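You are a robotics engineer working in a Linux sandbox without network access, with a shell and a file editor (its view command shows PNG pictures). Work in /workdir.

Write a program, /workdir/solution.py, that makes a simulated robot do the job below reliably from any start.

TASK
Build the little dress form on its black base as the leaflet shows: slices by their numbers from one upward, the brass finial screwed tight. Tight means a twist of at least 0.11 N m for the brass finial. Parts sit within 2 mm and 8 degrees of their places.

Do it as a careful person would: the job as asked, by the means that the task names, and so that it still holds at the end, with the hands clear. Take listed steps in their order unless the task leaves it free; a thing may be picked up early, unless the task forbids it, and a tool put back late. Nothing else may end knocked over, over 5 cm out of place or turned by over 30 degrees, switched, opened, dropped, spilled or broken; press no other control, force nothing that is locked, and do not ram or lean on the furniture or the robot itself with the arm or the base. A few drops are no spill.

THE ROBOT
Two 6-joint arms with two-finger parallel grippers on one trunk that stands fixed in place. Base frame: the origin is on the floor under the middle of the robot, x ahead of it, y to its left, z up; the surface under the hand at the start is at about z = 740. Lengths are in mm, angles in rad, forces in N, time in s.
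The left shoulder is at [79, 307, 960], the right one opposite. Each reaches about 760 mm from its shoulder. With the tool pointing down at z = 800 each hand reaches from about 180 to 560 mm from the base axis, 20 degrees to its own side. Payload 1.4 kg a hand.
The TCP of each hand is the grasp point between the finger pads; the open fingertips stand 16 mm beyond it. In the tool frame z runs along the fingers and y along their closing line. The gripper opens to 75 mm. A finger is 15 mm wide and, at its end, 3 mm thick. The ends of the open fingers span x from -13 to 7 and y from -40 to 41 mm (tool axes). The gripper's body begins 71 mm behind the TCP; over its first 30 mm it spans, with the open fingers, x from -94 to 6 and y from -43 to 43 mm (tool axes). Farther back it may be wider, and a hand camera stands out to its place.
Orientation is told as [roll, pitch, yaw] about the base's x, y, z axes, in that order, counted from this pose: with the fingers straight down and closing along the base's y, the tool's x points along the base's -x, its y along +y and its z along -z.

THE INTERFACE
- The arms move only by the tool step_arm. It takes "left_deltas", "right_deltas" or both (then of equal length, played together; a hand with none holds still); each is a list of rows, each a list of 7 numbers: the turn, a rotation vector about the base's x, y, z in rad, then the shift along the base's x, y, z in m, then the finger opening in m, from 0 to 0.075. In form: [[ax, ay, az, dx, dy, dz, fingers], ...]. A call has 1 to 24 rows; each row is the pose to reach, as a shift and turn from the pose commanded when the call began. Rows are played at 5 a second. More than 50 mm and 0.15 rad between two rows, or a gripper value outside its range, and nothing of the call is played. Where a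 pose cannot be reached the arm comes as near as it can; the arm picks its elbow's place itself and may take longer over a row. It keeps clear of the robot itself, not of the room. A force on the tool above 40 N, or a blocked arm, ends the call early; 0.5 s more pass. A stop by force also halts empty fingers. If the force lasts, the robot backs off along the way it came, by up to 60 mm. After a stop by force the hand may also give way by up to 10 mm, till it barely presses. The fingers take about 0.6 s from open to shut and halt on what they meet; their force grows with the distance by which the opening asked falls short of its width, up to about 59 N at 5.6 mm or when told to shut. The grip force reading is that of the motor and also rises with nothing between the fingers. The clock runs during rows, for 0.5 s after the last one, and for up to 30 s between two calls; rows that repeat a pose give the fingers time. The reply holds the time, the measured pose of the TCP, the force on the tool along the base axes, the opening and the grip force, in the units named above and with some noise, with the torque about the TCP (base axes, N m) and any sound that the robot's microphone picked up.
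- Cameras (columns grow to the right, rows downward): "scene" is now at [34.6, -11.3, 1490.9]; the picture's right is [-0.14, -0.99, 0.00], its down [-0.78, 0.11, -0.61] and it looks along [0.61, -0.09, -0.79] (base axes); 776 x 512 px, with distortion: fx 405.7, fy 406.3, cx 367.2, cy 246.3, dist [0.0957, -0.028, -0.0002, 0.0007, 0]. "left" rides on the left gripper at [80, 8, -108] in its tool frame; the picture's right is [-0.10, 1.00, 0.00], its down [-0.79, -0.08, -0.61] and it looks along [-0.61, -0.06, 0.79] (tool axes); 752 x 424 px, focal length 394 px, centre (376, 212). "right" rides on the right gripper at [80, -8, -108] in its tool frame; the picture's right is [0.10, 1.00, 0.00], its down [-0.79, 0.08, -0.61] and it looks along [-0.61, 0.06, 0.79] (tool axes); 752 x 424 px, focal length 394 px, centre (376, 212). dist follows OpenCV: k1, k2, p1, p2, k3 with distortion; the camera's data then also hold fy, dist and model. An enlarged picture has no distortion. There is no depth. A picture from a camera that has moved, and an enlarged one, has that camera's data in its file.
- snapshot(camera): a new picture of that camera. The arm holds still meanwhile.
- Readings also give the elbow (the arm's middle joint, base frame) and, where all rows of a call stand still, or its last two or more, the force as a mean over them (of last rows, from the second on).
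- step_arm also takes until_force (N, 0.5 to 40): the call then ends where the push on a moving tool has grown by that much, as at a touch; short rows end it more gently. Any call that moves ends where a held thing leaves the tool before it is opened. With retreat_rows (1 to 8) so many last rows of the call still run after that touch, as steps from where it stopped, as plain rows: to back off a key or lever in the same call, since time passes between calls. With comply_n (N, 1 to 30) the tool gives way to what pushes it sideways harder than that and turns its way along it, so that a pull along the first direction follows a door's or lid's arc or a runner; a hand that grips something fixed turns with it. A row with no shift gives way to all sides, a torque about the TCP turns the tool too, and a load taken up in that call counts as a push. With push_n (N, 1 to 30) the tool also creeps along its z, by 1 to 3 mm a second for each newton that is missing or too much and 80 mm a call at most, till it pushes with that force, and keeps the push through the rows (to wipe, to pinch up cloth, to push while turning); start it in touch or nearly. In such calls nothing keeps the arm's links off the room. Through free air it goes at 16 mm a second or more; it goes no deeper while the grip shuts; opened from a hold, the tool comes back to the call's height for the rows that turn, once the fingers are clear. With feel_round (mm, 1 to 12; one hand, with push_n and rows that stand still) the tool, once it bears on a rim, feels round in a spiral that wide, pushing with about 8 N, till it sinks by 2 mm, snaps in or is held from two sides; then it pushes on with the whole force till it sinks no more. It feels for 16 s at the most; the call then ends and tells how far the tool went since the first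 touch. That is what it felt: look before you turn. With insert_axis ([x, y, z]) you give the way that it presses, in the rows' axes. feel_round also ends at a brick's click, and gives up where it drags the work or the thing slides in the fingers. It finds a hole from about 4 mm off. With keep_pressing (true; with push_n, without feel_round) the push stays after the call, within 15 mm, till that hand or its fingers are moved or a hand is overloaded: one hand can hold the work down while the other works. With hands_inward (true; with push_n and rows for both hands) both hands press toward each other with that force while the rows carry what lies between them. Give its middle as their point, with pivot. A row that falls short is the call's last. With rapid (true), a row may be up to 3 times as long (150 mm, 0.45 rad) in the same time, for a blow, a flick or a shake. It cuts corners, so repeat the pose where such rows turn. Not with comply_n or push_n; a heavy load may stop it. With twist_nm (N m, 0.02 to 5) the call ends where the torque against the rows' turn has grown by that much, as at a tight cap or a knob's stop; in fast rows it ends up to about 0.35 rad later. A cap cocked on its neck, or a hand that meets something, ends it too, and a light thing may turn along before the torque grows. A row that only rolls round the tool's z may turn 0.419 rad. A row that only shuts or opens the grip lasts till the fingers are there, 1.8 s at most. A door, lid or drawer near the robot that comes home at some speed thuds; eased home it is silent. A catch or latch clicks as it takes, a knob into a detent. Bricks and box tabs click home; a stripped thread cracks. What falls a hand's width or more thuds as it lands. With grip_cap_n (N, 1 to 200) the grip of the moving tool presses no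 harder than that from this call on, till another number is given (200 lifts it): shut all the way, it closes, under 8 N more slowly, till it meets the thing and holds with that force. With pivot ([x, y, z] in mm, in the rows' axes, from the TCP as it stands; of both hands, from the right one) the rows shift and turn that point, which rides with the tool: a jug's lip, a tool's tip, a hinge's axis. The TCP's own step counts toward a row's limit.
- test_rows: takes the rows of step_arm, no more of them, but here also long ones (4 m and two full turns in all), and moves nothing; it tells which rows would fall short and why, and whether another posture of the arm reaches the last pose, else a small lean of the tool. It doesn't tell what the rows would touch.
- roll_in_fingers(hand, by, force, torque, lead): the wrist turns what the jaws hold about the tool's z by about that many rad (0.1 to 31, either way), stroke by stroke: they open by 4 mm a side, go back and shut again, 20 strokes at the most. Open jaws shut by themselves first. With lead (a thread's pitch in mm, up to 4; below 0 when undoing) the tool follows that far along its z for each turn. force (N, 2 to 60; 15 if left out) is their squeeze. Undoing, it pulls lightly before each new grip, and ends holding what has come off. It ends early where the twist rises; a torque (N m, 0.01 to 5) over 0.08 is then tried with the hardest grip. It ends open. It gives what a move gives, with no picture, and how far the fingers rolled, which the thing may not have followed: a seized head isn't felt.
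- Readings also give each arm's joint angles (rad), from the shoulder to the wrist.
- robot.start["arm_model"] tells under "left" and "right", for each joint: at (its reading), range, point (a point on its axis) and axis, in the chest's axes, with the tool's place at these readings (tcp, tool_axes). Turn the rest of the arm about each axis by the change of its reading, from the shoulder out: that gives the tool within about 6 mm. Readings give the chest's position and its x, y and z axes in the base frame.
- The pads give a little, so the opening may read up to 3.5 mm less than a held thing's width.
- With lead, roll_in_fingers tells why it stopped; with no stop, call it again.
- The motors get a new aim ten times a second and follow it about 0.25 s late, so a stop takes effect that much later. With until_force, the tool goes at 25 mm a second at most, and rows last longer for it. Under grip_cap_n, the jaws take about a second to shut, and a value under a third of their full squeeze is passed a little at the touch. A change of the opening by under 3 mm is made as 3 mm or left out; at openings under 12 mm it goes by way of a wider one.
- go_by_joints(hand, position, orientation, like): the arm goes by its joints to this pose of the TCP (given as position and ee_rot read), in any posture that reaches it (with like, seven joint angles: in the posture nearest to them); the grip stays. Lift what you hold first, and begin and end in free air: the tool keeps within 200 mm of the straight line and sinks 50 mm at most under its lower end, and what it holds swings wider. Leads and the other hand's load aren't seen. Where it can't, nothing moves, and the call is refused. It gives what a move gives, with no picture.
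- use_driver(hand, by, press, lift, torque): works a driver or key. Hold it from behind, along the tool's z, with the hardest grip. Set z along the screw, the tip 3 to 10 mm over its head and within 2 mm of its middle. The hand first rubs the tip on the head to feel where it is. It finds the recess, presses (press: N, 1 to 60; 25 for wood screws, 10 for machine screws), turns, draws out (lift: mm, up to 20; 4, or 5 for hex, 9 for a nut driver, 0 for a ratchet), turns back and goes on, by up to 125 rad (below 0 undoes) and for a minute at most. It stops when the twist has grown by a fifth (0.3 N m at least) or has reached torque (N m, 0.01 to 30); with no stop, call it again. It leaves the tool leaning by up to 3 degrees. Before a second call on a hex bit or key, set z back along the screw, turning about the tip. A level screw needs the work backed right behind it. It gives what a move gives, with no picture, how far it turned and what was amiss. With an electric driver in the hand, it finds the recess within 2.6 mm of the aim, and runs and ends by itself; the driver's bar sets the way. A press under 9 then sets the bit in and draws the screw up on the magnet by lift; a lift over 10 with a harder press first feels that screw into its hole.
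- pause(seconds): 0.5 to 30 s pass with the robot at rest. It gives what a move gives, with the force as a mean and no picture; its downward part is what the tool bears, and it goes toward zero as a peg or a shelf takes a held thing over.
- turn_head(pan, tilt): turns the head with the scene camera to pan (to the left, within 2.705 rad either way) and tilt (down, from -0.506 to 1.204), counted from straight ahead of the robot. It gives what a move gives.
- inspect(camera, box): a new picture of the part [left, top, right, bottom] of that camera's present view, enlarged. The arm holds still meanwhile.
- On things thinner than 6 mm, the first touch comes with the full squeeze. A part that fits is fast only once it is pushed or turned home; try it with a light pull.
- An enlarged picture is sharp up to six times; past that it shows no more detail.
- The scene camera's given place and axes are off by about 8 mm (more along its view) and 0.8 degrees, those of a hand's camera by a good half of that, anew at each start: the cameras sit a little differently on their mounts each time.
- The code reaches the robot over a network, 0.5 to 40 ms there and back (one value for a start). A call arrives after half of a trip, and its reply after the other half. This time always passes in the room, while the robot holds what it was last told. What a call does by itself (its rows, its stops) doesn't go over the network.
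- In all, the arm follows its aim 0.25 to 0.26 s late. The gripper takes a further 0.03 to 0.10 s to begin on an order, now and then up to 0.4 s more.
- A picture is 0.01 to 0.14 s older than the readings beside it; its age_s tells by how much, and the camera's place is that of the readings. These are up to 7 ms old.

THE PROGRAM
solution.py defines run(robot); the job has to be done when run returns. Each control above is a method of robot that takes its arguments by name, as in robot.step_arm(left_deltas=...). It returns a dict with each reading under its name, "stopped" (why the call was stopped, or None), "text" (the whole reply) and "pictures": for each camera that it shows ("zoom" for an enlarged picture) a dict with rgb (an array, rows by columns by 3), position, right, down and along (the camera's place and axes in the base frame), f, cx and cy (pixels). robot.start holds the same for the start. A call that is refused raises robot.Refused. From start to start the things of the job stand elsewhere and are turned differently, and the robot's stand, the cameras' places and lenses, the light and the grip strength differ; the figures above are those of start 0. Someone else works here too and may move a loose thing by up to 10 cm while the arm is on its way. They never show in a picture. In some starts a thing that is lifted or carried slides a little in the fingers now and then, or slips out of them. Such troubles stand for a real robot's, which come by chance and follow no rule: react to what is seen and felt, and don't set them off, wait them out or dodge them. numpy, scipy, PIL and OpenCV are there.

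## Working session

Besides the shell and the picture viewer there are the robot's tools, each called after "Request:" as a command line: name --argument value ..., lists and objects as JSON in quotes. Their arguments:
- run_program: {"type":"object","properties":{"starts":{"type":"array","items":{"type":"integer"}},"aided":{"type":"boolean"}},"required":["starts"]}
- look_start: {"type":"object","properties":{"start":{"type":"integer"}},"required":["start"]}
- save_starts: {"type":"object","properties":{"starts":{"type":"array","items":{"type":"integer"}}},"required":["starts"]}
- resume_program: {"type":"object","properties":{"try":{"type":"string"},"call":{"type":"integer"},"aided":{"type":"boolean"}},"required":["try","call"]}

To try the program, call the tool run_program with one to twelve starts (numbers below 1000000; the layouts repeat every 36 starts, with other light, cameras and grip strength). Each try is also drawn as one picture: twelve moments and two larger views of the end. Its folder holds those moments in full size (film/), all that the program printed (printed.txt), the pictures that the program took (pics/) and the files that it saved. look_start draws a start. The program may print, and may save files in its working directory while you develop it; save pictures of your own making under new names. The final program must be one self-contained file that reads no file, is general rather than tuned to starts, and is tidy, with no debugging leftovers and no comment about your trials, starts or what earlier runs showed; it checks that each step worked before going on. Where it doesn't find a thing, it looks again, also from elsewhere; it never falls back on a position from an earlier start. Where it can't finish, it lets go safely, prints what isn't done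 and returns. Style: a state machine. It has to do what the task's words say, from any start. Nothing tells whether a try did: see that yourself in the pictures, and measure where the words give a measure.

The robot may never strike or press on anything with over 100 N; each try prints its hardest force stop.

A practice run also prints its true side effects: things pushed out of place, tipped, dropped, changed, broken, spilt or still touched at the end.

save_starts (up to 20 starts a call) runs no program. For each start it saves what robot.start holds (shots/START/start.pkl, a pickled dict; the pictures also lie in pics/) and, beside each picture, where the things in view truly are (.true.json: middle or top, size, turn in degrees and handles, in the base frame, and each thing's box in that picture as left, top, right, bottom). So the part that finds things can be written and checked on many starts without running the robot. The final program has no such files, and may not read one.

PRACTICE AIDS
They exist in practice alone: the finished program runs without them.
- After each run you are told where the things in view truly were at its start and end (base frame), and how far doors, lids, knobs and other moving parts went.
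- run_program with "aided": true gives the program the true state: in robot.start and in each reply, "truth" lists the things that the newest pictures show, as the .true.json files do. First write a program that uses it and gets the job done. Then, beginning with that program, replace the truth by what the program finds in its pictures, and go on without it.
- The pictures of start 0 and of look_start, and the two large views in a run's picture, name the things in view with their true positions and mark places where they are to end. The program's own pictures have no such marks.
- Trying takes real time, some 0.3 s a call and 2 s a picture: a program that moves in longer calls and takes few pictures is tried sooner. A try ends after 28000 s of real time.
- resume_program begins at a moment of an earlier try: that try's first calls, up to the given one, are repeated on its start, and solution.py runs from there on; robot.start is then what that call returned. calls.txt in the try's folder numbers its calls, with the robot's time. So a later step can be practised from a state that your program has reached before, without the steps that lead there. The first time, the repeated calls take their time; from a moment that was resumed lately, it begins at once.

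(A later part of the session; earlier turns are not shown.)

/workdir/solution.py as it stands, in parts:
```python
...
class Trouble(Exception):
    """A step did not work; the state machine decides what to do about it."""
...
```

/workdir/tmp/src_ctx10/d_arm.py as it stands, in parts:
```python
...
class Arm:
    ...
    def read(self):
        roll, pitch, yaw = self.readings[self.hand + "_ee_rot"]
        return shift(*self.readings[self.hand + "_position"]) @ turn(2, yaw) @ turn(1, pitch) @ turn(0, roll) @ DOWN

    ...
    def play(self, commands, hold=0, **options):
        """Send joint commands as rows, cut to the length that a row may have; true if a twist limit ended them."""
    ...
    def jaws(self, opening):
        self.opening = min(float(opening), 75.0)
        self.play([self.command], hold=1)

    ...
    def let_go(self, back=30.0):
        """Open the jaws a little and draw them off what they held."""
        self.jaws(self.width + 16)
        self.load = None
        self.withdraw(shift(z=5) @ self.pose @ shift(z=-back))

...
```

View /workdir/runs/049_start20/film.png

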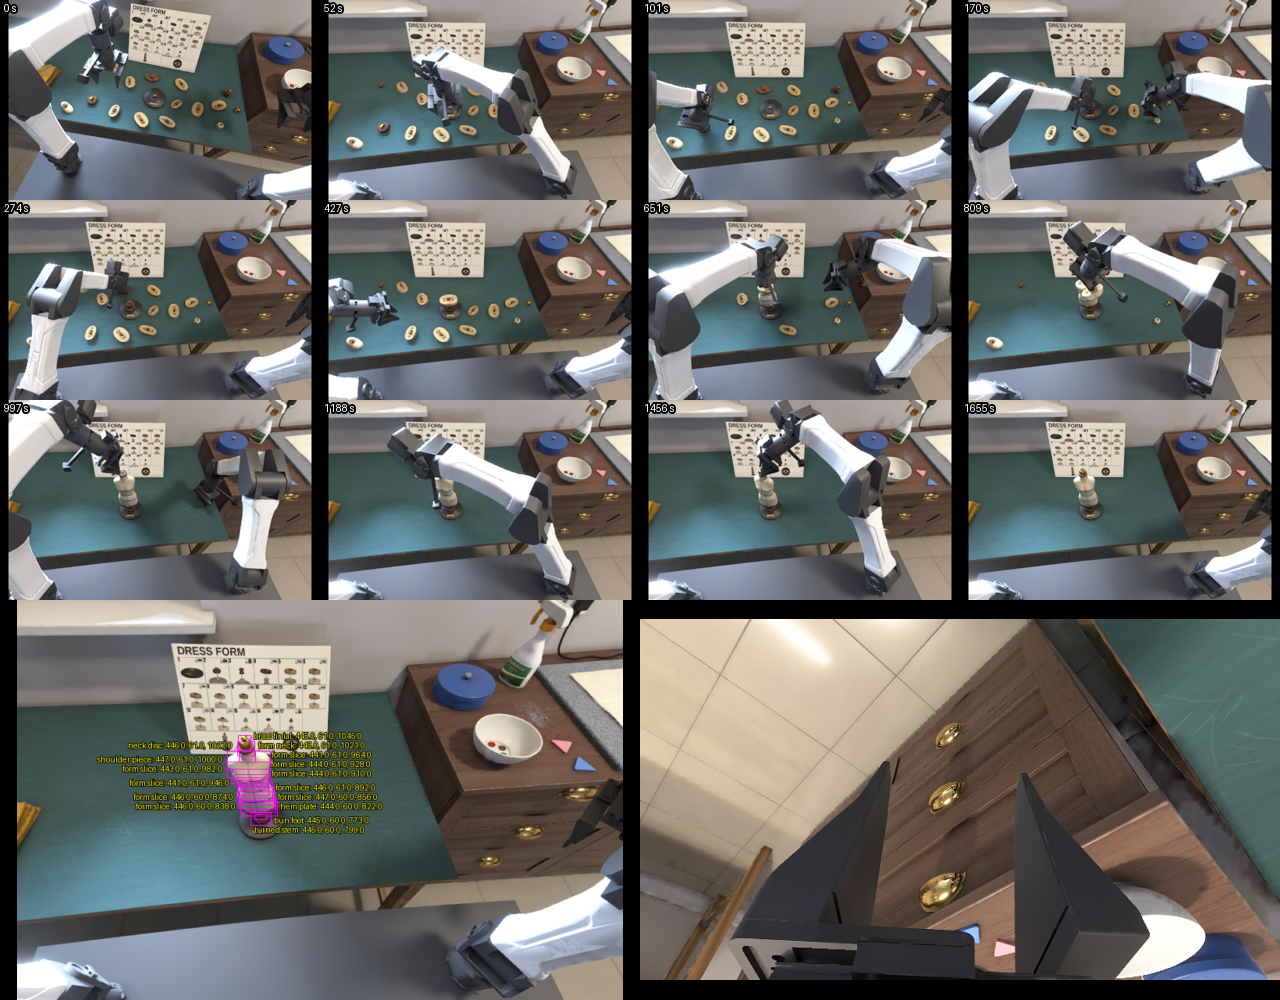

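```bash
cd /workdir && cat src/h_wrench.py && cat src/d_arm.py
```

```text
# ---------------------------------------------------------------- turning the finial

WRENCH_PITCH = np.radians(55)
CLEAR = 42.0  # how far the hand draws back to let the head see the finial
KNURL = 21.8  # the finial's width where it is gripped


def knurl_grip(point, yaw):
    return shift(*point) @ pinch((0, 0, 9.0), yaw, WRENCH_PITCH, 5.0)


def stroke_range(room, arm):
    """The tool yaws, the lowest and the highest, between which an arm can turn the finial in one grip."""
    yaws = np.radians(np.arange(-120, 121, 3))
    grips = np.array([knurl_grip(room.seat("finial")[:3, 3] + 3 * UP, yaw) for yaw in yaws])
    Q, clear = arm.solve(grips), arm.solve(grips @ shift(z=-CLEAR))
    free = (slack(Q) > 0.14) & (slack(clear) > 0.08) & (room.clearance(arm, Q, room.posts(), 42, tips=False) > 3)
    for elbow in (0.85, 0.7, 0.55):  # a stretched elbow makes fine moves jumpy
        runs = ndimage.label(free & (Q[:, 2] > elbow))[0]
        low, high = yaws[runs == np.bincount(runs, runs > 0).argmax()][[0, -1]] if runs.any() else (0.0, 0.0)
        if high - low > 1.3:
            break
    spare = max(high - low - 1.9, 0) / 2
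    return low + spare, high - spare


class Wrench:
    """An arm that grips the finial from the side and swings round it."""

    def __init__(self, arm, span, top, rise):
        self.arm, (self.low, self.high) = arm, span
        self.top, self.rise = top, rise  # the disc's top and the finial's height over it
        self.yaw = (self.low + self.high) / 2  # of the tool
        self.hold = np.eye(4)  # how the grip that was got differs from the one that was meant
        self.centres = {}  # where this arm finds the axis of the undisturbed stack, by the tool's yaw

    @property
    def point(self):
        return self.top[:3, 3] + self.rise * UP

    @property
    def bearing(self):
        return np.arctan2(self.top[1, 3], self.top[0, 3])

    @property
    def aside(self):
        """The end of the stroke at which the head sees the stack best."""
        return max(self.low, self.high, key=lambda yaw: abs(yaw - self.bearing))

    def within(self, yaw):
        return np.clip(yaw, self.low, self.high)

    def centre(self, yaw):
        yaws = sorted(self.centres)
        return np.array([np.interp(yaw, yaws, axis) for axis in np.array([self.centres[y] for y in yaws]).T])

    def path(self, yaw, step, change=np.zeros(3)):
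        shares = np.linspace(0, 1, int(abs(yaw - self.yaw) / step) + 2)[1:]
        grips = [knurl_grip(self.point + t * change, self.yaw + t * (yaw - self.yaw)) for t in shares]
        return self.arm.solve(np.array(grips) @ self.hold)

    def measure(self):
        """Find the top of the stack and the finial on it."""
        view = self.arm.look(self.top[:3, 3] - 8 * UP, 44)
        view.covers.append((SHAPE["finial"], shift(z=self.rise) @ self.top))
        below = view.find(TOP, self.top, weights([0.01, 0.01, 0.05], 2.5), 7, turn(2, [-0.3, -0.15, 0, 0.15]))
        view.covers[-1] = TOP, below.pose
        above = view.find(SHAPE["finial"], below.pose @ shift(z=self.rise), weights(0.01, [0.3, 0.3, 2]), 3)
        if min(below.quality, above.quality) < 0.33:
            raise Trouble("the finial is not to be seen on its stud")
        self.top = standing(*below.pose[:2, 3], heading(below.pose), below.pose[2, 3])
        self.rise = above.pose[2, 3] - below.pose[2, 3]

    def swing(self, yaw):
        """Go round the finial with open jaws and look at it from there."""
        change = self.centre(yaw) - self.centre(self.yaw) if self.centres else np.zeros(3)
        self.arm.follow(self.path(yaw, 0.12, change), exact=True)
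        self.top, self.yaw = shift(*change) @ self.top, yaw
        self.measure()

    @contextmanager
    def out_of_sight(self):
        """Draw the open fingers off the finial for the while."""
        self.arm.withdraw(knurl_grip(self.point, self.yaw) @ shift(z=-CLEAR))
        yield
        self.arm.glide(knurl_grip(self.point, self.yaw) @ shift(z=-10))

    def take(self, yaw, force, accuracy=1.6):
        for _ in range(3):
            self.swing(yaw)
            grip = knurl_grip(self.point, yaw)
            if self.arm.settle(grip, accuracy, scale=(15, 15, 10, 1, 1, 1.1), tries=8) < 3.0:
                hold = shift(*(inv(grip) @ self.arm.pose)[:3, 3] * [1, 0, 1])
                self.arm.grip(KNURL, force)
                self.hold = hold
                return
        raise Trouble("the fingers do not get to it")

    def recentre(self, offset, heading):
        """Take in how the head sees the top: this far off the base's axis and turned to this heading."""
        error = self.top[:3, 3] - offset - self.centre(self.yaw)
        self.centres = {yaw: centre + error for yaw, centre in self.centres.items()}
        self.top = standing(*self.top[:2, 3], heading, self.top[2, 3])

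    def release(self):
        self.hold = np.eye(4)
        self.arm.jaws(42)

    def turn(self, yaw, aside=0.0, **options):
        """Turn the gripped finial to this tool yaw, over the stack's axis or aside; true if a twist limit ended it."""
        change = self.centre(yaw) + aside - np.r_[self.top[:2, 3], self.centre(self.yaw)[2]]
        path = self.path(yaw, 0.08, change)
        self.top, self.yaw = shift(*change) @ self.top, yaw
        stopped = self.arm.follow([*path, path[-1]], free=False, **options)
        if stopped:
            self.yaw = heading(self.arm.pose @ DOWN)
            self.top = shift(*self.centre(self.yaw) - self.top[:3, 3]) @ self.top
        return stopped


# ---------------------------------------------------------------- one arm: friction, calibration, camera

FRICTION = np.array([[-7, 0, -22, -25, -14, -12], [6, 0, 15, 22, 14, 12]]) / 1000  # lead that moves a joint down, up
JUMPINESS = np.array([0.5, 0.6, 1.0, 1.6, 1.2, 1.4]) / 1000
SUBSETS = np.array(list(itertools.product((0, 1), repeat=6)), float)
MODEL_SPREAD = np.r_[0.02, 0.04, 0.04, 0.045, 0.03, 0.03, 3e-5, 4e-5, 1.5e-4, 1.5e-4, 0.01, 0.01, 0.014, [12.0] * 3]
CHARTED = inv(weights([0.006, 0.006, 0.03], [1.5, 1.5, 0.8]))  # the covariance of a pose that the head has measured
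FALLEN = inv(weights(0.15, 8.0))  # the same for a part that does not rest flat on the table
WOBBLES = np.concatenate([np.eye(4)[None]] + [turn(axis, [-0.15, 0.15]) for axis in range(3)])


def camera_pose(picture):
    return pose(np.array([picture["right"], picture["down"], picture["along"]]).T, picture["position"])


def zoom_box(picture, camera, point, radius):
    """The part of a camera's picture that holds a ball, in the picture's own proportions."""
    size = np.array(picture["rgb"].shape[1::-1])
    local = apply(inv(camera), point)
    slope = local[:2] / max(local[2], 20.0)
    square = slope @ slope
    k1, k2 = picture.get("dist", (0, 0))[:2]
    pixel = slope * (1 + k1 * square + k2 * square ** 2) * picture["f"] + [picture["cx"], picture["cy"]]
    half = size / 2 * np.clip(2 * picture["f"] * radius / max(local[2], 20.0) / size[1], 1 / 6, 0.99)
    pixel = np.clip(pixel, half, size - half)
    return [int(v) for v in (*(pixel - half), *(pixel + half))]


class Arm:
    """Moves in joint space, leads each joint by its friction and learns how its readings differ from the truth."""

    def __init__(self, robot, hand, readings):
        self.robot, self.hand, self.readings = robot, hand, readings
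        self.lens = robot.start["pictures"][hand]
        self.mount = inv(self.read) @ camera_pose(self.lens)
        self.errors, self.doubt = np.zeros(16), np.diag(MODEL_SPREAD ** 2)
        self.command, self.opening, self.force = self.q, 75.0, 200
        self.grit, self.stuck = np.ones((2, 6)), np.zeros((2, 6))  # friction as learnt; leads that moved nothing
        self.load = None  # the name of the held part and its pose in the tool frame
        self.twin = None  # the other arm

    @property
    def read(self):
        roll, pitch, yaw = self.readings[self.hand + "_ee_rot"]
        return shift(*self.readings[self.hand + "_position"]) @ turn(2, yaw) @ turn(1, pitch) @ turn(0, roll) @ DOWN

    @property
    def q(self):
        """The joint angles that agree best with their own readings and with that of the tool's pose."""
        q = np.delete(self.readings[self.hand + "_joint angles"], 2)
        frames = chain(self.hand, q)
        J = jacobian(self.hand, frames, frames[-1][:3, 3])
        weighted = J.T @ weights(0.0007, 0.12)
        return q + np.linalg.solve(weighted @ J + np.eye(6) / 0.0008 ** 2, weighted @ gap(self.read, frames[-1]))

    @property
    def pose(self):
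        return self.model(self.q)

    @property
    def held(self):
        return self.pose @ self.load[1]

    @property
    def width(self):
        return self.readings[self.hand + "_opening"]

    def bend(self, q, errors):
        """What each joint's true angle exceeds its reading by: an offset and the sag under the hand's weight."""
        frames = chain(self.hand, q)
        lever = jacobian(self.hand, frames, frames[5][..., :3, 3] - 60 * frames[5][..., :3, 2])[..., 5, :]
        return errors[:6] + np.r_[0, errors[6:10], 0] * lever

    def stand(self, errors):
        at = shift(*shoulder(self.hand))
        return nudge(at, errors[10:]) @ inv(at)

    def frames(self, q, errors=None):
        errors = self.errors if errors is None else errors
        stand = self.stand(errors)
        return [stand @ frame for frame in chain(self.hand, q + self.bend(q, errors))]

    def model(self, q, errors=None):
        return self.frames(q, errors)[-1]

    def solve(self, T):
        q = joints(self.hand, inv(self.stand(self.errors)) @ T)
        return q - self.bend(q - self.bend(q, self.errors), self.errors)

    def sensitivity(self, T):
        """How the seen pose of a thing at T changes with each error of the model."""
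        q = self.q
        local = inv(self.model(q)) @ T
        return np.array([gap(self.model(q, self.errors + step) @ local, T) / step.sum()
                         for step in np.diag(MODEL_SPREAD / 50)]).T

    def learn(self, fit, expected, spread):
        """Correct the model by a thing that was expected at a pose with this covariance; returns its pose anew."""
        local, shared = inv(self.pose) @ fit.pose, self.doubt @ self.sensitivity(expected).T
        trust = inv(spread)
        self.errors = self.errors - shared @ trust @ gap(fit.pose, expected)
        self.doubt = self.doubt - shared @ (trust - trust @ inv(trust + fit.information / 4) @ trust) @ shared.T
        self.doubt += np.diag(MODEL_SPREAD / 100) ** 2
        return self.pose @ local

    def call(self, control, **arguments):
        reply = getattr(self.robot, control)(**arguments)
        self.readings.update(reply)
        return reply

    def jump(self, q):
        """Go by joints; this also tells the program anew which pose the arm is commanded to."""
        T = chain(self.hand, q)[-1]
        angles = Rotation.from_matrix((T @ DOWN)[:3, :3]).as_euler("xyz")
        self.call("go_by_joints", hand=self.hand, position=T[:3, 3].tolist(), orientation=angles.tolist(),
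                  like=np.insert(q, 2, 0).tolist())
        self.command = q

    def rows(self, commands):
        origin = chain(self.hand, self.command)[-1]
        return [(np.r_[gap(T, origin), self.opening] / [1, 1, 1, 1000, 1000, 1000, 1000]).tolist()
                for T in chain(self.hand, np.array(commands))[-1]]

    def play(self, commands, hold=0, **options):
        """Send joint commands as rows, cut to the length that a row may have; true if a twist limit ended them."""
        steps, last = [], self.command
        for q in np.clip(commands, LOW + 0.004, HIGH - 0.004):
            change = gap(chain(self.hand, q)[-1], chain(self.hand, last)[-1])
            count = int(max(norm(change[:3]) / 0.125, norm(change[3:]) / 42, abs(q - last).max() / 0.14)) + 1
            steps += list(np.linspace(last, q, count + 1)[1:])
            last = q
        steps += [last] * hold
        for first in range(0, len(steps), 24):
            batch = steps[first:first + 24]
            reply = self.call("step_arm", **{self.hand + "_deltas": self.rows(batch)}, **options)
            self.command = batch[-1]
            if reply["stopped"]:  # a stop sets the commands of both arms to where they are
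                self.command, self.twin.command = self.q, self.twin.q
            if "twist_nm" in options and "torque grew" in (reply["stopped"] or ""):
                return True
            mishaps = [line for line in reply["text"].splitlines() if "out of reach" in line or "leant on" in line]
            if reply["stopped"] or mishaps:
                self.jump(self.q)
                raise Trouble(reply["stopped"] or mishaps[0])
        return False

    def friction(self, q):
        """The leads at which each joint stops going down and going up; the shoulder's grow with the weight on it."""
        reach = norm(chain(self.hand, q)[5][:2, 3] - shoulder(self.hand)[:2])
        return self.grit * (FRICTION + np.outer([-0.002 - 6.5e-5 * reach, 0.008 + 3.5e-5 * reach], np.eye(6)[1]))

    def arrive(self, commands, goal, free=True):
        """Play commands, let the joints creep in, then slacken them so that none slips on; free if out of touch."""
        before, edges = self.q, self.friction(goal)
        self.play(list(commands) + [commands[-1]] * 2 + [goal + edges.mean(0)])
        lead, moved = commands[-1] - self.q, self.q - before
        pushed = np.array([lead < edges[0] / 2, lead > edges[1] / 2])
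        self.stuck = np.where(pushed, lead, np.where(abs(moved) > 0.003, 0, self.stuck))
        if free:
            slid = pushed & (abs(moved) > 0.004)
            self.grit = np.clip(self.grit * np.where(slid, 0.8 + 0.2 * lead / edges, 1), 0.6, 2.2)

    def follow(self, path, exact=False, free=True, **options):
        """Move through joint waypoints."""
        anchor, lead, commands = self.q, self.command - self.q, []
        for q in path:
            moves = abs(q - anchor) > 0.0015
            down, up = self.friction(q)
            lead = np.where(moves, np.where(q > anchor, up, down), lead)
            anchor = np.where(moves, q, anchor)
            commands.append(anchor + lead)
        self.stuck = np.zeros((2, 6))
        return self.arrive(commands, anchor, free) if exact else self.play(commands, **options)

    def line(self, T, step, margin=0.0):
        """Joint waypoints along the straight way to pose T, and which of them the arm gets to on that way."""
        start = self.pose
        change = gap(T, start)
        count = int(max(norm(change[3:]) / step, norm(change[:3]) / (step / 200))) + 1
        path = self.solve(np.array([nudge(start, change * k / count) for k in range(1, count + 1)]))
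        return path, np.logical_and.accumulate(((path > LOW + margin) & (path < HIGH - margin)).all(1))

    def correct(self, change, point, scale):
        """Nudge the tool about a point with those joints that do so most surely; scale weighs the six errors."""
        q = self.q
        J = jacobian(self.hand, chain(self.hand, q), point) * scale[:, None]
        options = J * SUBSETS[:, None, :]
        moves = np.linalg.solve(options.swapaxes(1, 2) @ options + 1e-3 * np.eye(6),
                                ((change * scale) @ options)[..., None])[..., 0]
        edges = self.friction(q)
        edge, stuck = (np.where(moves > 0, pair[1], pair[0]) for pair in (edges, self.stuck))
        lead = np.sign(moves) * np.maximum(abs(0.9 * edge + moves), abs(stuck + 0.5 * moves) + 0.001)
        likely = (moves + 0.7 * (lead - 0.9 * edge - moves)) * SUBSETS
        noise = (JUMPINESS * SUBSETS) ** 2 + (0.1 * moves) ** 2
        best = (norm(likely @ J.T - change * scale) ** 2 + noise @ (J ** 2).sum(0))[1:].argmin() + 1
        self.arrive([q + np.where(SUBSETS[best] > 0, lead[best], edges.mean(0))], q + likely[best])

    def settle(self, T, within, offset=np.eye(4), scale=(30, 30, 25, 1, 1, 1), tries=12):
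        """Bring the frame at offset from the TCP to pose T as the joints read it; returns the weighted error."""
        for tried in range(tries + 1):
            now = self.pose @ offset
            change = gap(T, now)
            if norm(change * scale) < within * (1 + 0.1 * tried) or tried == tries:
                return norm(change * scale)
            self.correct(change, now[:3, 3], np.array(scale, float))

    def glide(self, T, step=15.0, exact=False, free=True):
        path, reached = self.line(T, step)
        if not reached.all():
            raise Trouble(f"the {self.hand} arm cannot go straight there")
        self.follow(path, exact, free)

    def withdraw(self, T):
        """Go straight towards pose T as far as the arm can."""
        path, reached = self.line(T, 15.0, 0.06)
        if reached.any():
            self.follow(path[reached])

    def jaws(self, opening):
        self.opening = min(float(opening), 75.0)
        self.play([self.command], hold=1)

    def grip(self, width, force=200):
        """Shut the jaws on something that should be this wide."""
        self.opening = 0.0
        self.play([self.command], hold=1, **({} if force == self.force else {"grip_cap_n": force}))
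        self.force = force
        if not width - 4.5 < self.width < width + 3:
            raise Trouble(f"the jaws shut to {self.width:.1f} mm on something {width:.1f} mm wide")

    def let_go(self, back=30.0):
        """Open the jaws a little and draw them off what they held."""
        self.jaws(self.width + 16)
        self.load = None
        self.withdraw(shift(z=5) @ self.pose @ shift(z=-back))

    def look(self, point=None, radius=60.0):
        """A picture of the hand's camera, enlarged about a ball if one is given."""
        camera = self.pose @ self.mount
        if point is None:
            picture = self.robot.snapshot(camera=self.hand)["pictures"][self.hand]
        else:
            box = zoom_box(self.lens, camera, point, radius)
            picture = self.robot.inspect(camera=self.hand, box=box)["pictures"]["zoom"]
        covers = [(fingers(self.width), self.pose)]
        if self.load:
            covers.append((SHAPE[self.load[0]], self.held))
        return View(picture, camera, covers)

    def sight(self, shapes, T, what, covers=(), least=FOUND, fallen=False):
        """Look for a thing that is charted at T, by any of these shapes, and learn from it; its pose for this arm."""
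        J = self.sensitivity(T)
        spread = (FALLEN if fallen else CHARTED) + J @ self.doubt @ J.T
        reach = np.clip(3 * np.sqrt(np.diag(spread)[3:].max()), 6, 80)
        view = self.look(apply(T, shapes[0].middle), shapes[0].radius + reach)
        view.covers += covers
        fits = [view.find(shape, T, inv(spread), reach, WOBBLES[:None if fallen else 1]) for shape in shapes]
        fit = max(fits, key=lambda fit: fit.quality)
        if fit.quality < 0.5 and reach < 15:
            wider = view.find(shapes[0], T, inv(8 * spread), 2.5 * reach)
            if wider.quality > max(fit.quality + 0.12, 0.45):
                fit, spread = wider, 8 * spread
        if fit.quality < least or fit.length < 25:
            raise Trouble(f"the {what} is not where it was last seen")
        return self.learn(fit, T, spread)

    def follow_load(self, view, loose=False):
        """Find the held part anew in a picture of this hand's camera; loose if it may have shifted a good deal."""
        name, shape = self.load[0], SHAPE[self.load[0]]
        if self.width < 5:
            raise Trouble(f"the {name} has left the fingers")
        fit = view.fit(shape, self.held, self.held, weights(0.01, 0.5), (0.8, 0.5, 0.35, 0.35))
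        if loose or fit.quality < 0.55:
            fit = max(fit, view.find(shape, self.held, weights(0.06, 2.5), 6), key=lambda one: one.quality)
        if loose and fit.quality < 0.5:
            fit = max(fit, view.find(shape, self.held, weights(0.12, 4), 14, WOBBLES), key=lambda one: one.quality)
        if fit.quality < FOUND:
            raise Trouble("it is not where it was gripped")
        self.load = name, inv(self.pose) @ fit.pose
        view.covers[-1] = shape, fit.pose

    def find_load(self):
        self.follow_load(self.look(apply(self.held, SHAPE[self.load[0]].middle), SHAPE[self.load[0]].radius + 8), True)

    def find_fingers(self):
        """Learn where the camera sits on the hand from where it sees the fingers."""
        view = self.look(self.pose[:3, 3], 55)
        fit = view.find(view.covers[0][0], self.pose, weights(0.004, 5), 16)
        if fit.quality > 0.5:
            self.mount = inv(fit.pose) @ view.camera
        return fit.quality > 0.5
```

```bash
cd /workdir && sed -n 829,1060p runs/049_start20/calls.txt | awk '{printf "%s:%s:%s  ", $1,$2,substr($4,1,4)} END{print ""}'
```

```text
829:1058.7:step  830:1059.8:step  831:1061.1:step  832:1067.0:step  833:1067.8:step  834:1068.8:turn  835:1068.8:snap  836:1073.2:step  837:1073.2:insp  838:1075.1:step  839:1076.4:step  840:1076.4:insp  841:1079.9:step  842:1079.9:insp  843:1085.4:step  844:1085.4:insp  845:1086.9:step  846:1086.9:insp  847:1088.4:step  848:1089.8:step  849:1091.1:step  850:1093.4:step  851:1098.8:step  852:1099.7:step  853:1100.8:step  854:1106.2:step  855:1106.2:insp  856:1107.6:step  857:1109.2:step  858:1111.5:step  859:1116.9:step  860:1117.8:step  861:1118.9:step  862:1124.3:step  863:1124.3:insp  864:1126.8:step  865:1132.1:step  866:1133.0:step  867:1134.1:step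  868:1139.5:step  869:1139.5:insp  870:1140.9:step  871:1142.2:step  872:1143.8:step  873:1145.2:step  874:1146.5:step  875:1147.8:step  876:1149.1:step  877:1151.5:step  878:1156.8:step  879:1157.7:step  880:1158.8:step  881:1164.1:step  882:1164.1:insp  883:1166.6:step  884:1171.9:step  885:1172.8:step  886:1173.9:step  887:1179.2:step  888:1179.3:insp  889:1180.7:step  890:1183.0:step  891:1188.3:step  892:1189.3:step  893:1190.4:step  894:1195.7:step  895:1195.7:insp  896:1197.2:step  897:1198.5:step  898:1199.8:step  899:1202.1:step  900:1207.4:step  901:1208.4:step  902:1209.5:step  903:1214.8:step  904:1214.8:insp  905:1216.3:step  906:1217.6:step  907:1218.9:step  908:1221.2:step  909:1226.5:step  910:1227.5:step  911:1228.6:step  912:1234.1:step  913:1234.1:insp  914:1235.5:step  915:1237.0:step  916:1238.4:step  917:1239.7:step  918:1242.0:step  919:1247.5:step  920:1248.4:step  921:1249.5:step  922:1254.9:step  923:1254.9:insp  924:1257.3:step  925:1262.7:step  926:1263.6:step  927:1264.7:step  928:1270.0:step  929:1270.0:insp  930:1272.5:step  931:1277.8:step  932:1278.7:step  933:1279.8:step  934:1285.1:step  935:1285.1:insp  936:1286.8:step  937:1288.2:step  938:1289.5:step  939:1290.9:step  940:1293.2:step  941:1298.5:step  942:1299.4:step  943:1300.5:step  944:1305.9:step  945:1305.9:insp  946:1307.7:step  947:1308.8:step  948:1310.2:step  949:1311.2:turn  950:1311.2:snap  951:1316.5:step  952:1316.5:insp  953:1318.4:step  954:1319.7:step  955:1319.7:insp  956:1323.2:step  957:1323.2:insp  958:1328.7:step  959:1328.7:insp  960:1330.2:step  961:1330.2:insp  962:1331.7:step  963:1334.0:step  964:1339.3:step  965:1340.2:step  966:1341.3:step  967:1346.7:step  968:1346.7:insp  969:1348.1:step  970:1349.5:step  971:1350.8:step  972:1353.1:step  973:1358.4:step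  974:1359.5:step  975:1361.0:step  976:1366.4:step  977:1366.4:insp  978:1367.8:step  979:1369.2:step  980:1370.7:step  981:1373.0:step  982:1378.3:step  983:1379.2:step  984:1380.3:step  985:1385.7:step  986:1385.7:insp  987:1387.2:step  988:1388.5:step  989:1389.8:step  990:1392.5:step  991:1397.8:step  992:1398.8:step  993:1399.9:step  994:1405.4:step  995:1405.4:insp  996:1406.9:step  997:1408.2:step  998:1410.5:step  999:1415.8:step  1000:1416.7:step  1001:1417.9:step  1002:1423.2:step  1003:1423.2:insp  1004:1424.7:step  1005:1427.0:step  1006:1432.3:step  1007:1433.2:step  1008:1434.3:step  1009:1439.6:step  1010:1439.7:insp  1011:1441.1:step  1012:1443.6:step  1013:1449.0:step  1014:1449.9:step  1015:1451.0:step  1016:1456.3:step  1017:1456.3:insp  1018:1457.8:step  1019:1459.1:step  1020:1461.4:step  1021:1466.7:step  1022:1467.7:step  1023:1468.8:step  1024:1474.1:step  1025:1474.1:insp  1026:1475.6:step  1027:1477.0:step  1028:1478.7:step  1029:1479.8:step  1030:1481.2:step  1031:1482.3:turn  1032:1482.3:snap  1033:1487.4:step  1034:1487.4:insp  1035:1489.1:step  1036:1490.4:step  1037:1490.4:insp  1038:1493.8:step  1039:1493.8:insp  1040:1499.3:step  1041:1499.3:insp  1042:1500.9:step  1043:1500.9:insp  1044:1502.7:step  1045:1512.6:step  1046:1513.5:step  1047:1514.6:step  1048:1520.1:step  1049:1520.1:insp  1050:1521.6:step  1051:1522.9:step  1052:1524.8:step  1053:1531.7:step  1054:1531.7:insp  1055:1533.9:step  1056:1535.0:step  1057:1535.7:go_b  1058:1538.0:step  1059:1538.0:insp  1060:1539.4:step  
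```

```bash
cd /workdir && python3 - <<'EOF'
p='src/d_arm.py'
s=open(p).read()
old=s[s.index("    def jaws(self, opening):"):s.index("    def let_go(self")]
new='''    def jaws(self, opening, width=None, **options):
        """Move the jaws; they may start late, so they get more time if they are not yet at the width that is due."""
        self.opening = min(float(opening), 75.0)
        self.play([self.command], hold=1, **options)
        if abs(self.width - (width or self.opening)) > 3:
            self.play([self.command], hold=4)

    def grip(self, width, force=200):
        """Shut the jaws on something that should be this wide."""
        self.jaws(0, width, **({} if force == self.force else {"grip_cap_n": force}))
        self.force = force
        if not width - 4.5 < self.width < width + 3:
            raise Trouble(f"the jaws shut to {self.width:.1f} mm on something {width:.1f} mm wide")

'''
open(p,'w').write(s.replace(old,new))
EOF
grep -n "jaws(\|\.grip(" src/*.py devtail.py | head -20; python3 build.py final && cp solution.py tmp/final_v4.py && diff tmp/final_v3.py tmp/final_v4.py; awk 'length>120' solution.py | wc -l; python3 -c "import ast;ast.parse(open('solution.py').read())"
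```

```text
src/d_arm.py:219:    def jaws(self, opening, width=None, **options):
src/d_arm.py:228:        self.jaws(0, width, **({} if force == self.force else {"grip_cap_n": force}))
src/d_arm.py:235:        self.jaws(self.width + 16)
src/h_wrench.py:94:                self.arm.grip(KNURL, force)
src/h_wrench.py:107:        self.arm.jaws(42)
src/i_job.py:195:        arm.grip(grip.width)
734c734,735
<     def jaws(self, opening):
---
>     def jaws(self, opening, width=None, **options):
>         """Move the jaws; they may start late, so they get more time if they are not yet at the width that is due."""
736c737,739
<         self.play([self.command], hold=1)
---
>         self.play([self.command], hold=1, **options)
>         if abs(self.width - (width or self.opening)) > 3:
>             self.play([self.command], hold=4)
740,741c743
<         self.opening = 0.0
<         self.play([self.command], hold=1, **({} if force == self.force else {"grip_cap_n": force}))
---
>         self.jaws(0, width, **({} if force == self.force else {"grip_cap_n": force}))
0
```

Request:
run_program --starts '[23,24,25,26]'

```text
start 23: the program ran to its end; ended at 1459 s after 1011 calls; force stops 0; side effects: none; picture: runs/050_start23/film.png
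truly, at the start (base frame, mm): bun foot middle [556.0, 174.0, 754.0], turned 111.0 degrees; turned stem middle [566.0, -359.0, 762.0], turned 109.0 degrees; hem plate middle [646.0, 113.0, 751.0], turned -96.0 degrees; form slice middle [442.0, -237.0, 753.0], turned -134.0 degrees; form slice middle [341.0, 114.0, 753.0], turned -9.0 degrees; form slice middle [345.0, -95.0, 753.0], turned -176.0 degrees; form slice middle [645.0, 285.0, 753.0], turned -153.0 degrees; form slice middle [510.0, -127.0, 753.0], turned 33.0 degrees; form slice middle [470.0, 355.0, 753.0], turned -98.0 degrees; form slice middle [637.0, -165.0, 753.0], turned -81.0 degrees; form slice middle [462.0, 198.0, 753.0], turned -86.0 degrees; form slice middle [359.0, 7.0, 753.0], turned 168.0 degrees; shoulder piece middle [525.0, 487.0, 753.0], turned 128.0 degrees; form neck middle [584.0, -244.0, 757.0], turned -94.0 degrees; neck disc middle [376.0, 300.0, 744.0], turned -142.0 degrees; brass finial middle [356.0, -294.0, 750.0], turned -22.0 degrees
truly, at the end (base frame, mm): bun foot middle [495.0, 60.0, 773.0], turned -89.0 degrees; turned stem middle [494.0, 60.0, 799.0], turned -90.0 degrees; hem plate middle [494.0, 61.0, 822.0], turned -90.0 degrees; form slice middle [496.0, 60.0, 838.0], turned -89.0 degrees; form slice middle [497.0, 60.0, 856.0], turned -89.0 degrees; form slice middle [497.0, 60.0, 874.0], turned -89.0 degrees; form slice middle [496.0, 60.0, 892.0], turned -90.0 degrees; form slice middle [495.0, 61.0, 910.0], turned -89.0 degrees; form slice middle [494.0, 61.0, 928.0], turned -90.0 degrees; form slice middle [491.0, 60.0, 946.0], turned -88.0 degrees; form slice middle [491.0, 60.0, 964.0], turned -88.0 degrees; form slice middle [493.0, 60.0,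 982.0], turned -91.0 degrees; shoulder piece middle [496.0, 60.0, 1000.0], turned -90.0 degrees; form neck middle [495.0, 60.0, 1021.0], turned -90.0 degrees; neck disc middle [495.0, 60.0, 1027.0], turned -175.0 degrees; brass finial middle [495.0, 60.0, 1045.0], turned 154.0 degrees
foot: the foot is not where it was last seen
Built, with the finial tight; the parts are within 0.8 mm and 2 degrees of their places.

start 24: the program ran to its end; ended at 1727 s after 1092 calls; force stops 0; side effects: none; picture: runs/050_start24/film.png
truly, at the start (base frame, mm): bun foot middle [425.0, 342.0, 754.0], turned -13.0 degrees; turned stem middle [255.0, -238.0, 762.0], turned 130.0 degrees; hem plate middle [495.0, -173.0, 751.0], turned -18.0 degrees; form slice middle [384.0, -328.0, 753.0], turned -90.0 degrees; form slice middle [282.0, 108.0, 753.0], turned 95.0 degrees; form slice middle [303.0, -334.0, 753.0], turned 80.0 degrees; form slice middle [476.0, 212.0, 753.0], turned 26.0 degrees; form slice middle [344.0, -182.0, 753.0], turned -93.0 degrees; form slice middle [322.0, 223.0, 753.0], turned -76.0 degrees; form slice middle [496.0, -285.0, 753.0], turned 89.0 degrees; form slice middle [474.0, 93.0, 753.0], turned -82.0 degrees; form slice middle [255.0, -44.0, 753.0], turned 127.0 degrees; shoulder piece middle [262.0, 413.0, 753.0], turned -151.0 degrees; form neck middle [617.0, -352.0, 757.0], turned 54.0 degrees; neck disc middle [259.0, 298.0, 744.0], turned -16.0 degrees; brass finial middle [282.0, -426.0, 750.0], turned 104.0 degrees
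truly, at the end (base frame, mm): bun foot middle [395.0, -40.0, 773.0], turned -89.0 degrees; turned stem middle [395.0, -40.0, 799.0], turned -88.0 degrees; hem plate middle [395.0, -40.0, 822.0], turned -87.0 degrees; form slice middle [397.0, -40.0, 838.0], turned -87.0 degrees; form slice middle [397.0, -40.0, 856.0], turned -85.0 degrees; form slice middle [397.0, -40.0, 874.0], turned -85.0 degrees; form slice middle [397.0, -40.0, 892.0], turned -86.0 degrees; form slice middle [396.0, -40.0, 910.0], turned -85.0 degrees; form slice middle [396.0, -40.0, 928.0], turned -84.0 degrees; form slice middle [392.0, -40.0, 946.0], turned -85.0 degrees; form slice middle [393.0, -40.0, 964.0], turned -86.0 degrees; form slice middle [394.0, -39.0, 982.0], turned -86.0 degrees; shoulder piece middle [398.0, -39.0, 1000.0], turned -86.0 degrees; form neck middle [397.0, -40.0, 1021.0], turned -86.0 degrees; neck disc middle [397.0, -40.0, 1027.0], turned -102.0 degrees; brass finial middle [397.0, -40.0, 1045.0], turned 140.0 degrees
slice 2: the slice 2 is not where it was last seen
Built, with the finial tight; the parts are within 1.2 mm and 6 degrees of their places.

start 25: the program ran to its end; ended at 1783 s after 1233 calls; force stops 0; side effects: none; picture: runs/050_start25/film.png
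truly, at the start (base frame, mm): bun foot middle [363.0, 317.0, 754.0], turned -58.0 degrees; turned stem middle [520.0, -147.0, 762.0], turned 84.0 degrees; hem plate middle [565.0, 153.0, 751.0], turned 87.0 degrees; form slice middle [455.0, -263.0, 753.0], turned -108.0 degrees; form slice middle [360.0, 77.0, 753.0], turned -92.0 degrees; form slice middle [400.0, -399.0, 753.0], turned 10.0 degrees; form slice middle [658.0, 186.0, 753.0], turned 66.0 degrees; form slice middle [456.0, -146.0, 753.0], turned 98.0 degrees; form slice middle [482.0, 322.0, 753.0], turned -133.0 degrees; form slice middle [591.0, -235.0, 753.0], turned 3.0 degrees; form slice middle [446.0, 179.0, 753.0], turned -93.0 degrees; form slice middle [357.0, -141.0, 753.0], turned -127.0 degrees; shoulder piece middle [383.0, 425.0, 753.0], turned -40.0 degrees; form neck middle [537.0, -400.0, 757.0], turned -71.0 degrees; neck disc middle [644.0, 456.0, 744.0], turned -4.0 degrees; brass finial middle [482.0, -355.0, 750.0], turned 138.0 degrees
truly, at the end (base frame, mm): bun foot middle [495.0, 9.0, 773.0], turned -90.0 degrees; turned stem middle [494.0, 9.0, 799.0], turned -90.0 degrees; hem plate middle [494.0, 8.0, 822.0], turned -89.0 degrees; form slice middle [496.0, 9.0, 838.0], turned -90.0 degrees; form slice middle [496.0, 9.0, 856.0], turned -89.0 degrees; form slice middle [496.0, 9.0, 874.0], turned -90.0 degrees; form slice middle [495.0, 9.0, 892.0], turned -90.0 degrees; form slice middle [494.0, 10.0, 910.0], turned -92.0 degrees; form slice middle [493.0, 9.0, 928.0], turned -91.0 degrees; form slice middle [490.0, 10.0, 946.0], turned -92.0 degrees; form slice middle [490.0, 9.0, 964.0], turned -89.0 degrees; form slice middle [492.0, 10.0, 982.0], turned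 -91.0 degrees; shoulder piece middle [495.0, 10.0, 1000.0], turned -90.0 degrees; form neck middle [494.0, 10.0, 1021.0], turned -90.0 degrees; neck disc middle [495.0, 9.0, 1027.0], turned -57.0 degrees; brass finial middle [494.0, 10.0, 1045.0], turned 150.0 degrees
finial: the form does not stand square
Built, with the finial tight; the parts are within 1.1 mm and 3 degrees of their places.

start 26: the program ran to its end; ended at 1887 s after 1409 calls; force stops 0; side effects: none; picture: runs/050_start26/film.png
truly, at the start (base frame, mm): bun foot middle [291.0, 226.0, 754.0], turned 147.0 degrees; turned stem middle [557.0, -109.0, 762.0], turned 47.0 degrees; hem plate middle [614.0, 219.0, 751.0], turned -114.0 degrees; form slice middle [446.0, -356.0, 753.0], turned 66.0 degrees; form slice middle [313.0, 47.0, 753.0], turned 175.0 degrees; form slice middle [320.0, -418.0, 753.0], turned -24.0 degrees; form slice middle [447.0, 259.0, 753.0], turned 177.0 degrees; form slice middle [475.0, -238.0, 753.0], turned 98.0 degrees; form slice middle [351.0, 145.0, 753.0], turned 6.0 degrees; form slice middle [639.0, -350.0, 753.0], turned -3.0 degrees; form slice middle [497.0, 92.0, 753.0], turned -27.0 degrees; form slice middle [325.0, -261.0, 753.0], turned -48.0 degrees; shoulder piece middle [335.0, 362.0, 753.0], turned -108.0 degrees; form neck middle [299.0, -516.0, 757.0], turned 67.0 degrees; neck disc middle [477.0, 355.0, 744.0], turned 119.0 degrees; brass finial middle [360.0, -521.0, 750.0], turned 2.0 degrees
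truly, at the end (base frame, mm): bun foot middle [445.0, -90.0, 773.0], turned -92.0 degrees; turned stem middle [445.0, -90.0, 799.0], turned -92.0 degrees; hem plate middle [444.0, -91.0, 822.0], turned -92.0 degrees; form slice middle [446.0, -91.0, 838.0], turned -92.0 degrees; form slice middle [446.0, -91.0, 856.0], turned -93.0 degrees; form slice middle [446.0, -91.0, 874.0], turned -93.0 degrees; form slice middle [446.0, -90.0, 892.0], turned -92.0 degrees; form slice middle [444.0, -90.0, 910.0], turned -94.0 degrees; form slice middle [443.0, -90.0, 928.0], turned -92.0 degrees; form slice middle [440.0, -90.0, 946.0], turned -92.0 degrees; form slice middle [441.0, -91.0, 964.0], turned -91.0 degrees; form slice middle [443.0, -90.0, 982.0], turned -93.0 degrees; shoulder piece middle [446.0, -91.0, 1000.0], turned -92.0 degrees; form neck middle [445.0, -90.0, 1021.0], turned -93.0 degrees; neck disc middle [446.0, -90.0, 1027.0], turned 52.0 degrees; brass finial middle [445.0, -90.0, 1045.0], turned 156.0 degrees
stem: it does not go onto the peg
stem: it does not go onto the peg
stem: stopped in row 9 (left hand): the held thing left the tool; the commanded pose is now the measured one
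neck: the neck is not where it was last seen
finial: stopped in row 7 (right hand): the held thing left the tool; the commanded pose is now the measured one
Built, with the finial tight; the parts are within 1.0 mm and 2 degrees of their places.
```

```bash
cd /workdir && cmp solution.py tmp/final_v4.py && echo "solution = v4" && ls runs | tail -5
```

```text
solution = v4
049_start22
050_start23
050_start24
050_start25
050_start26
```

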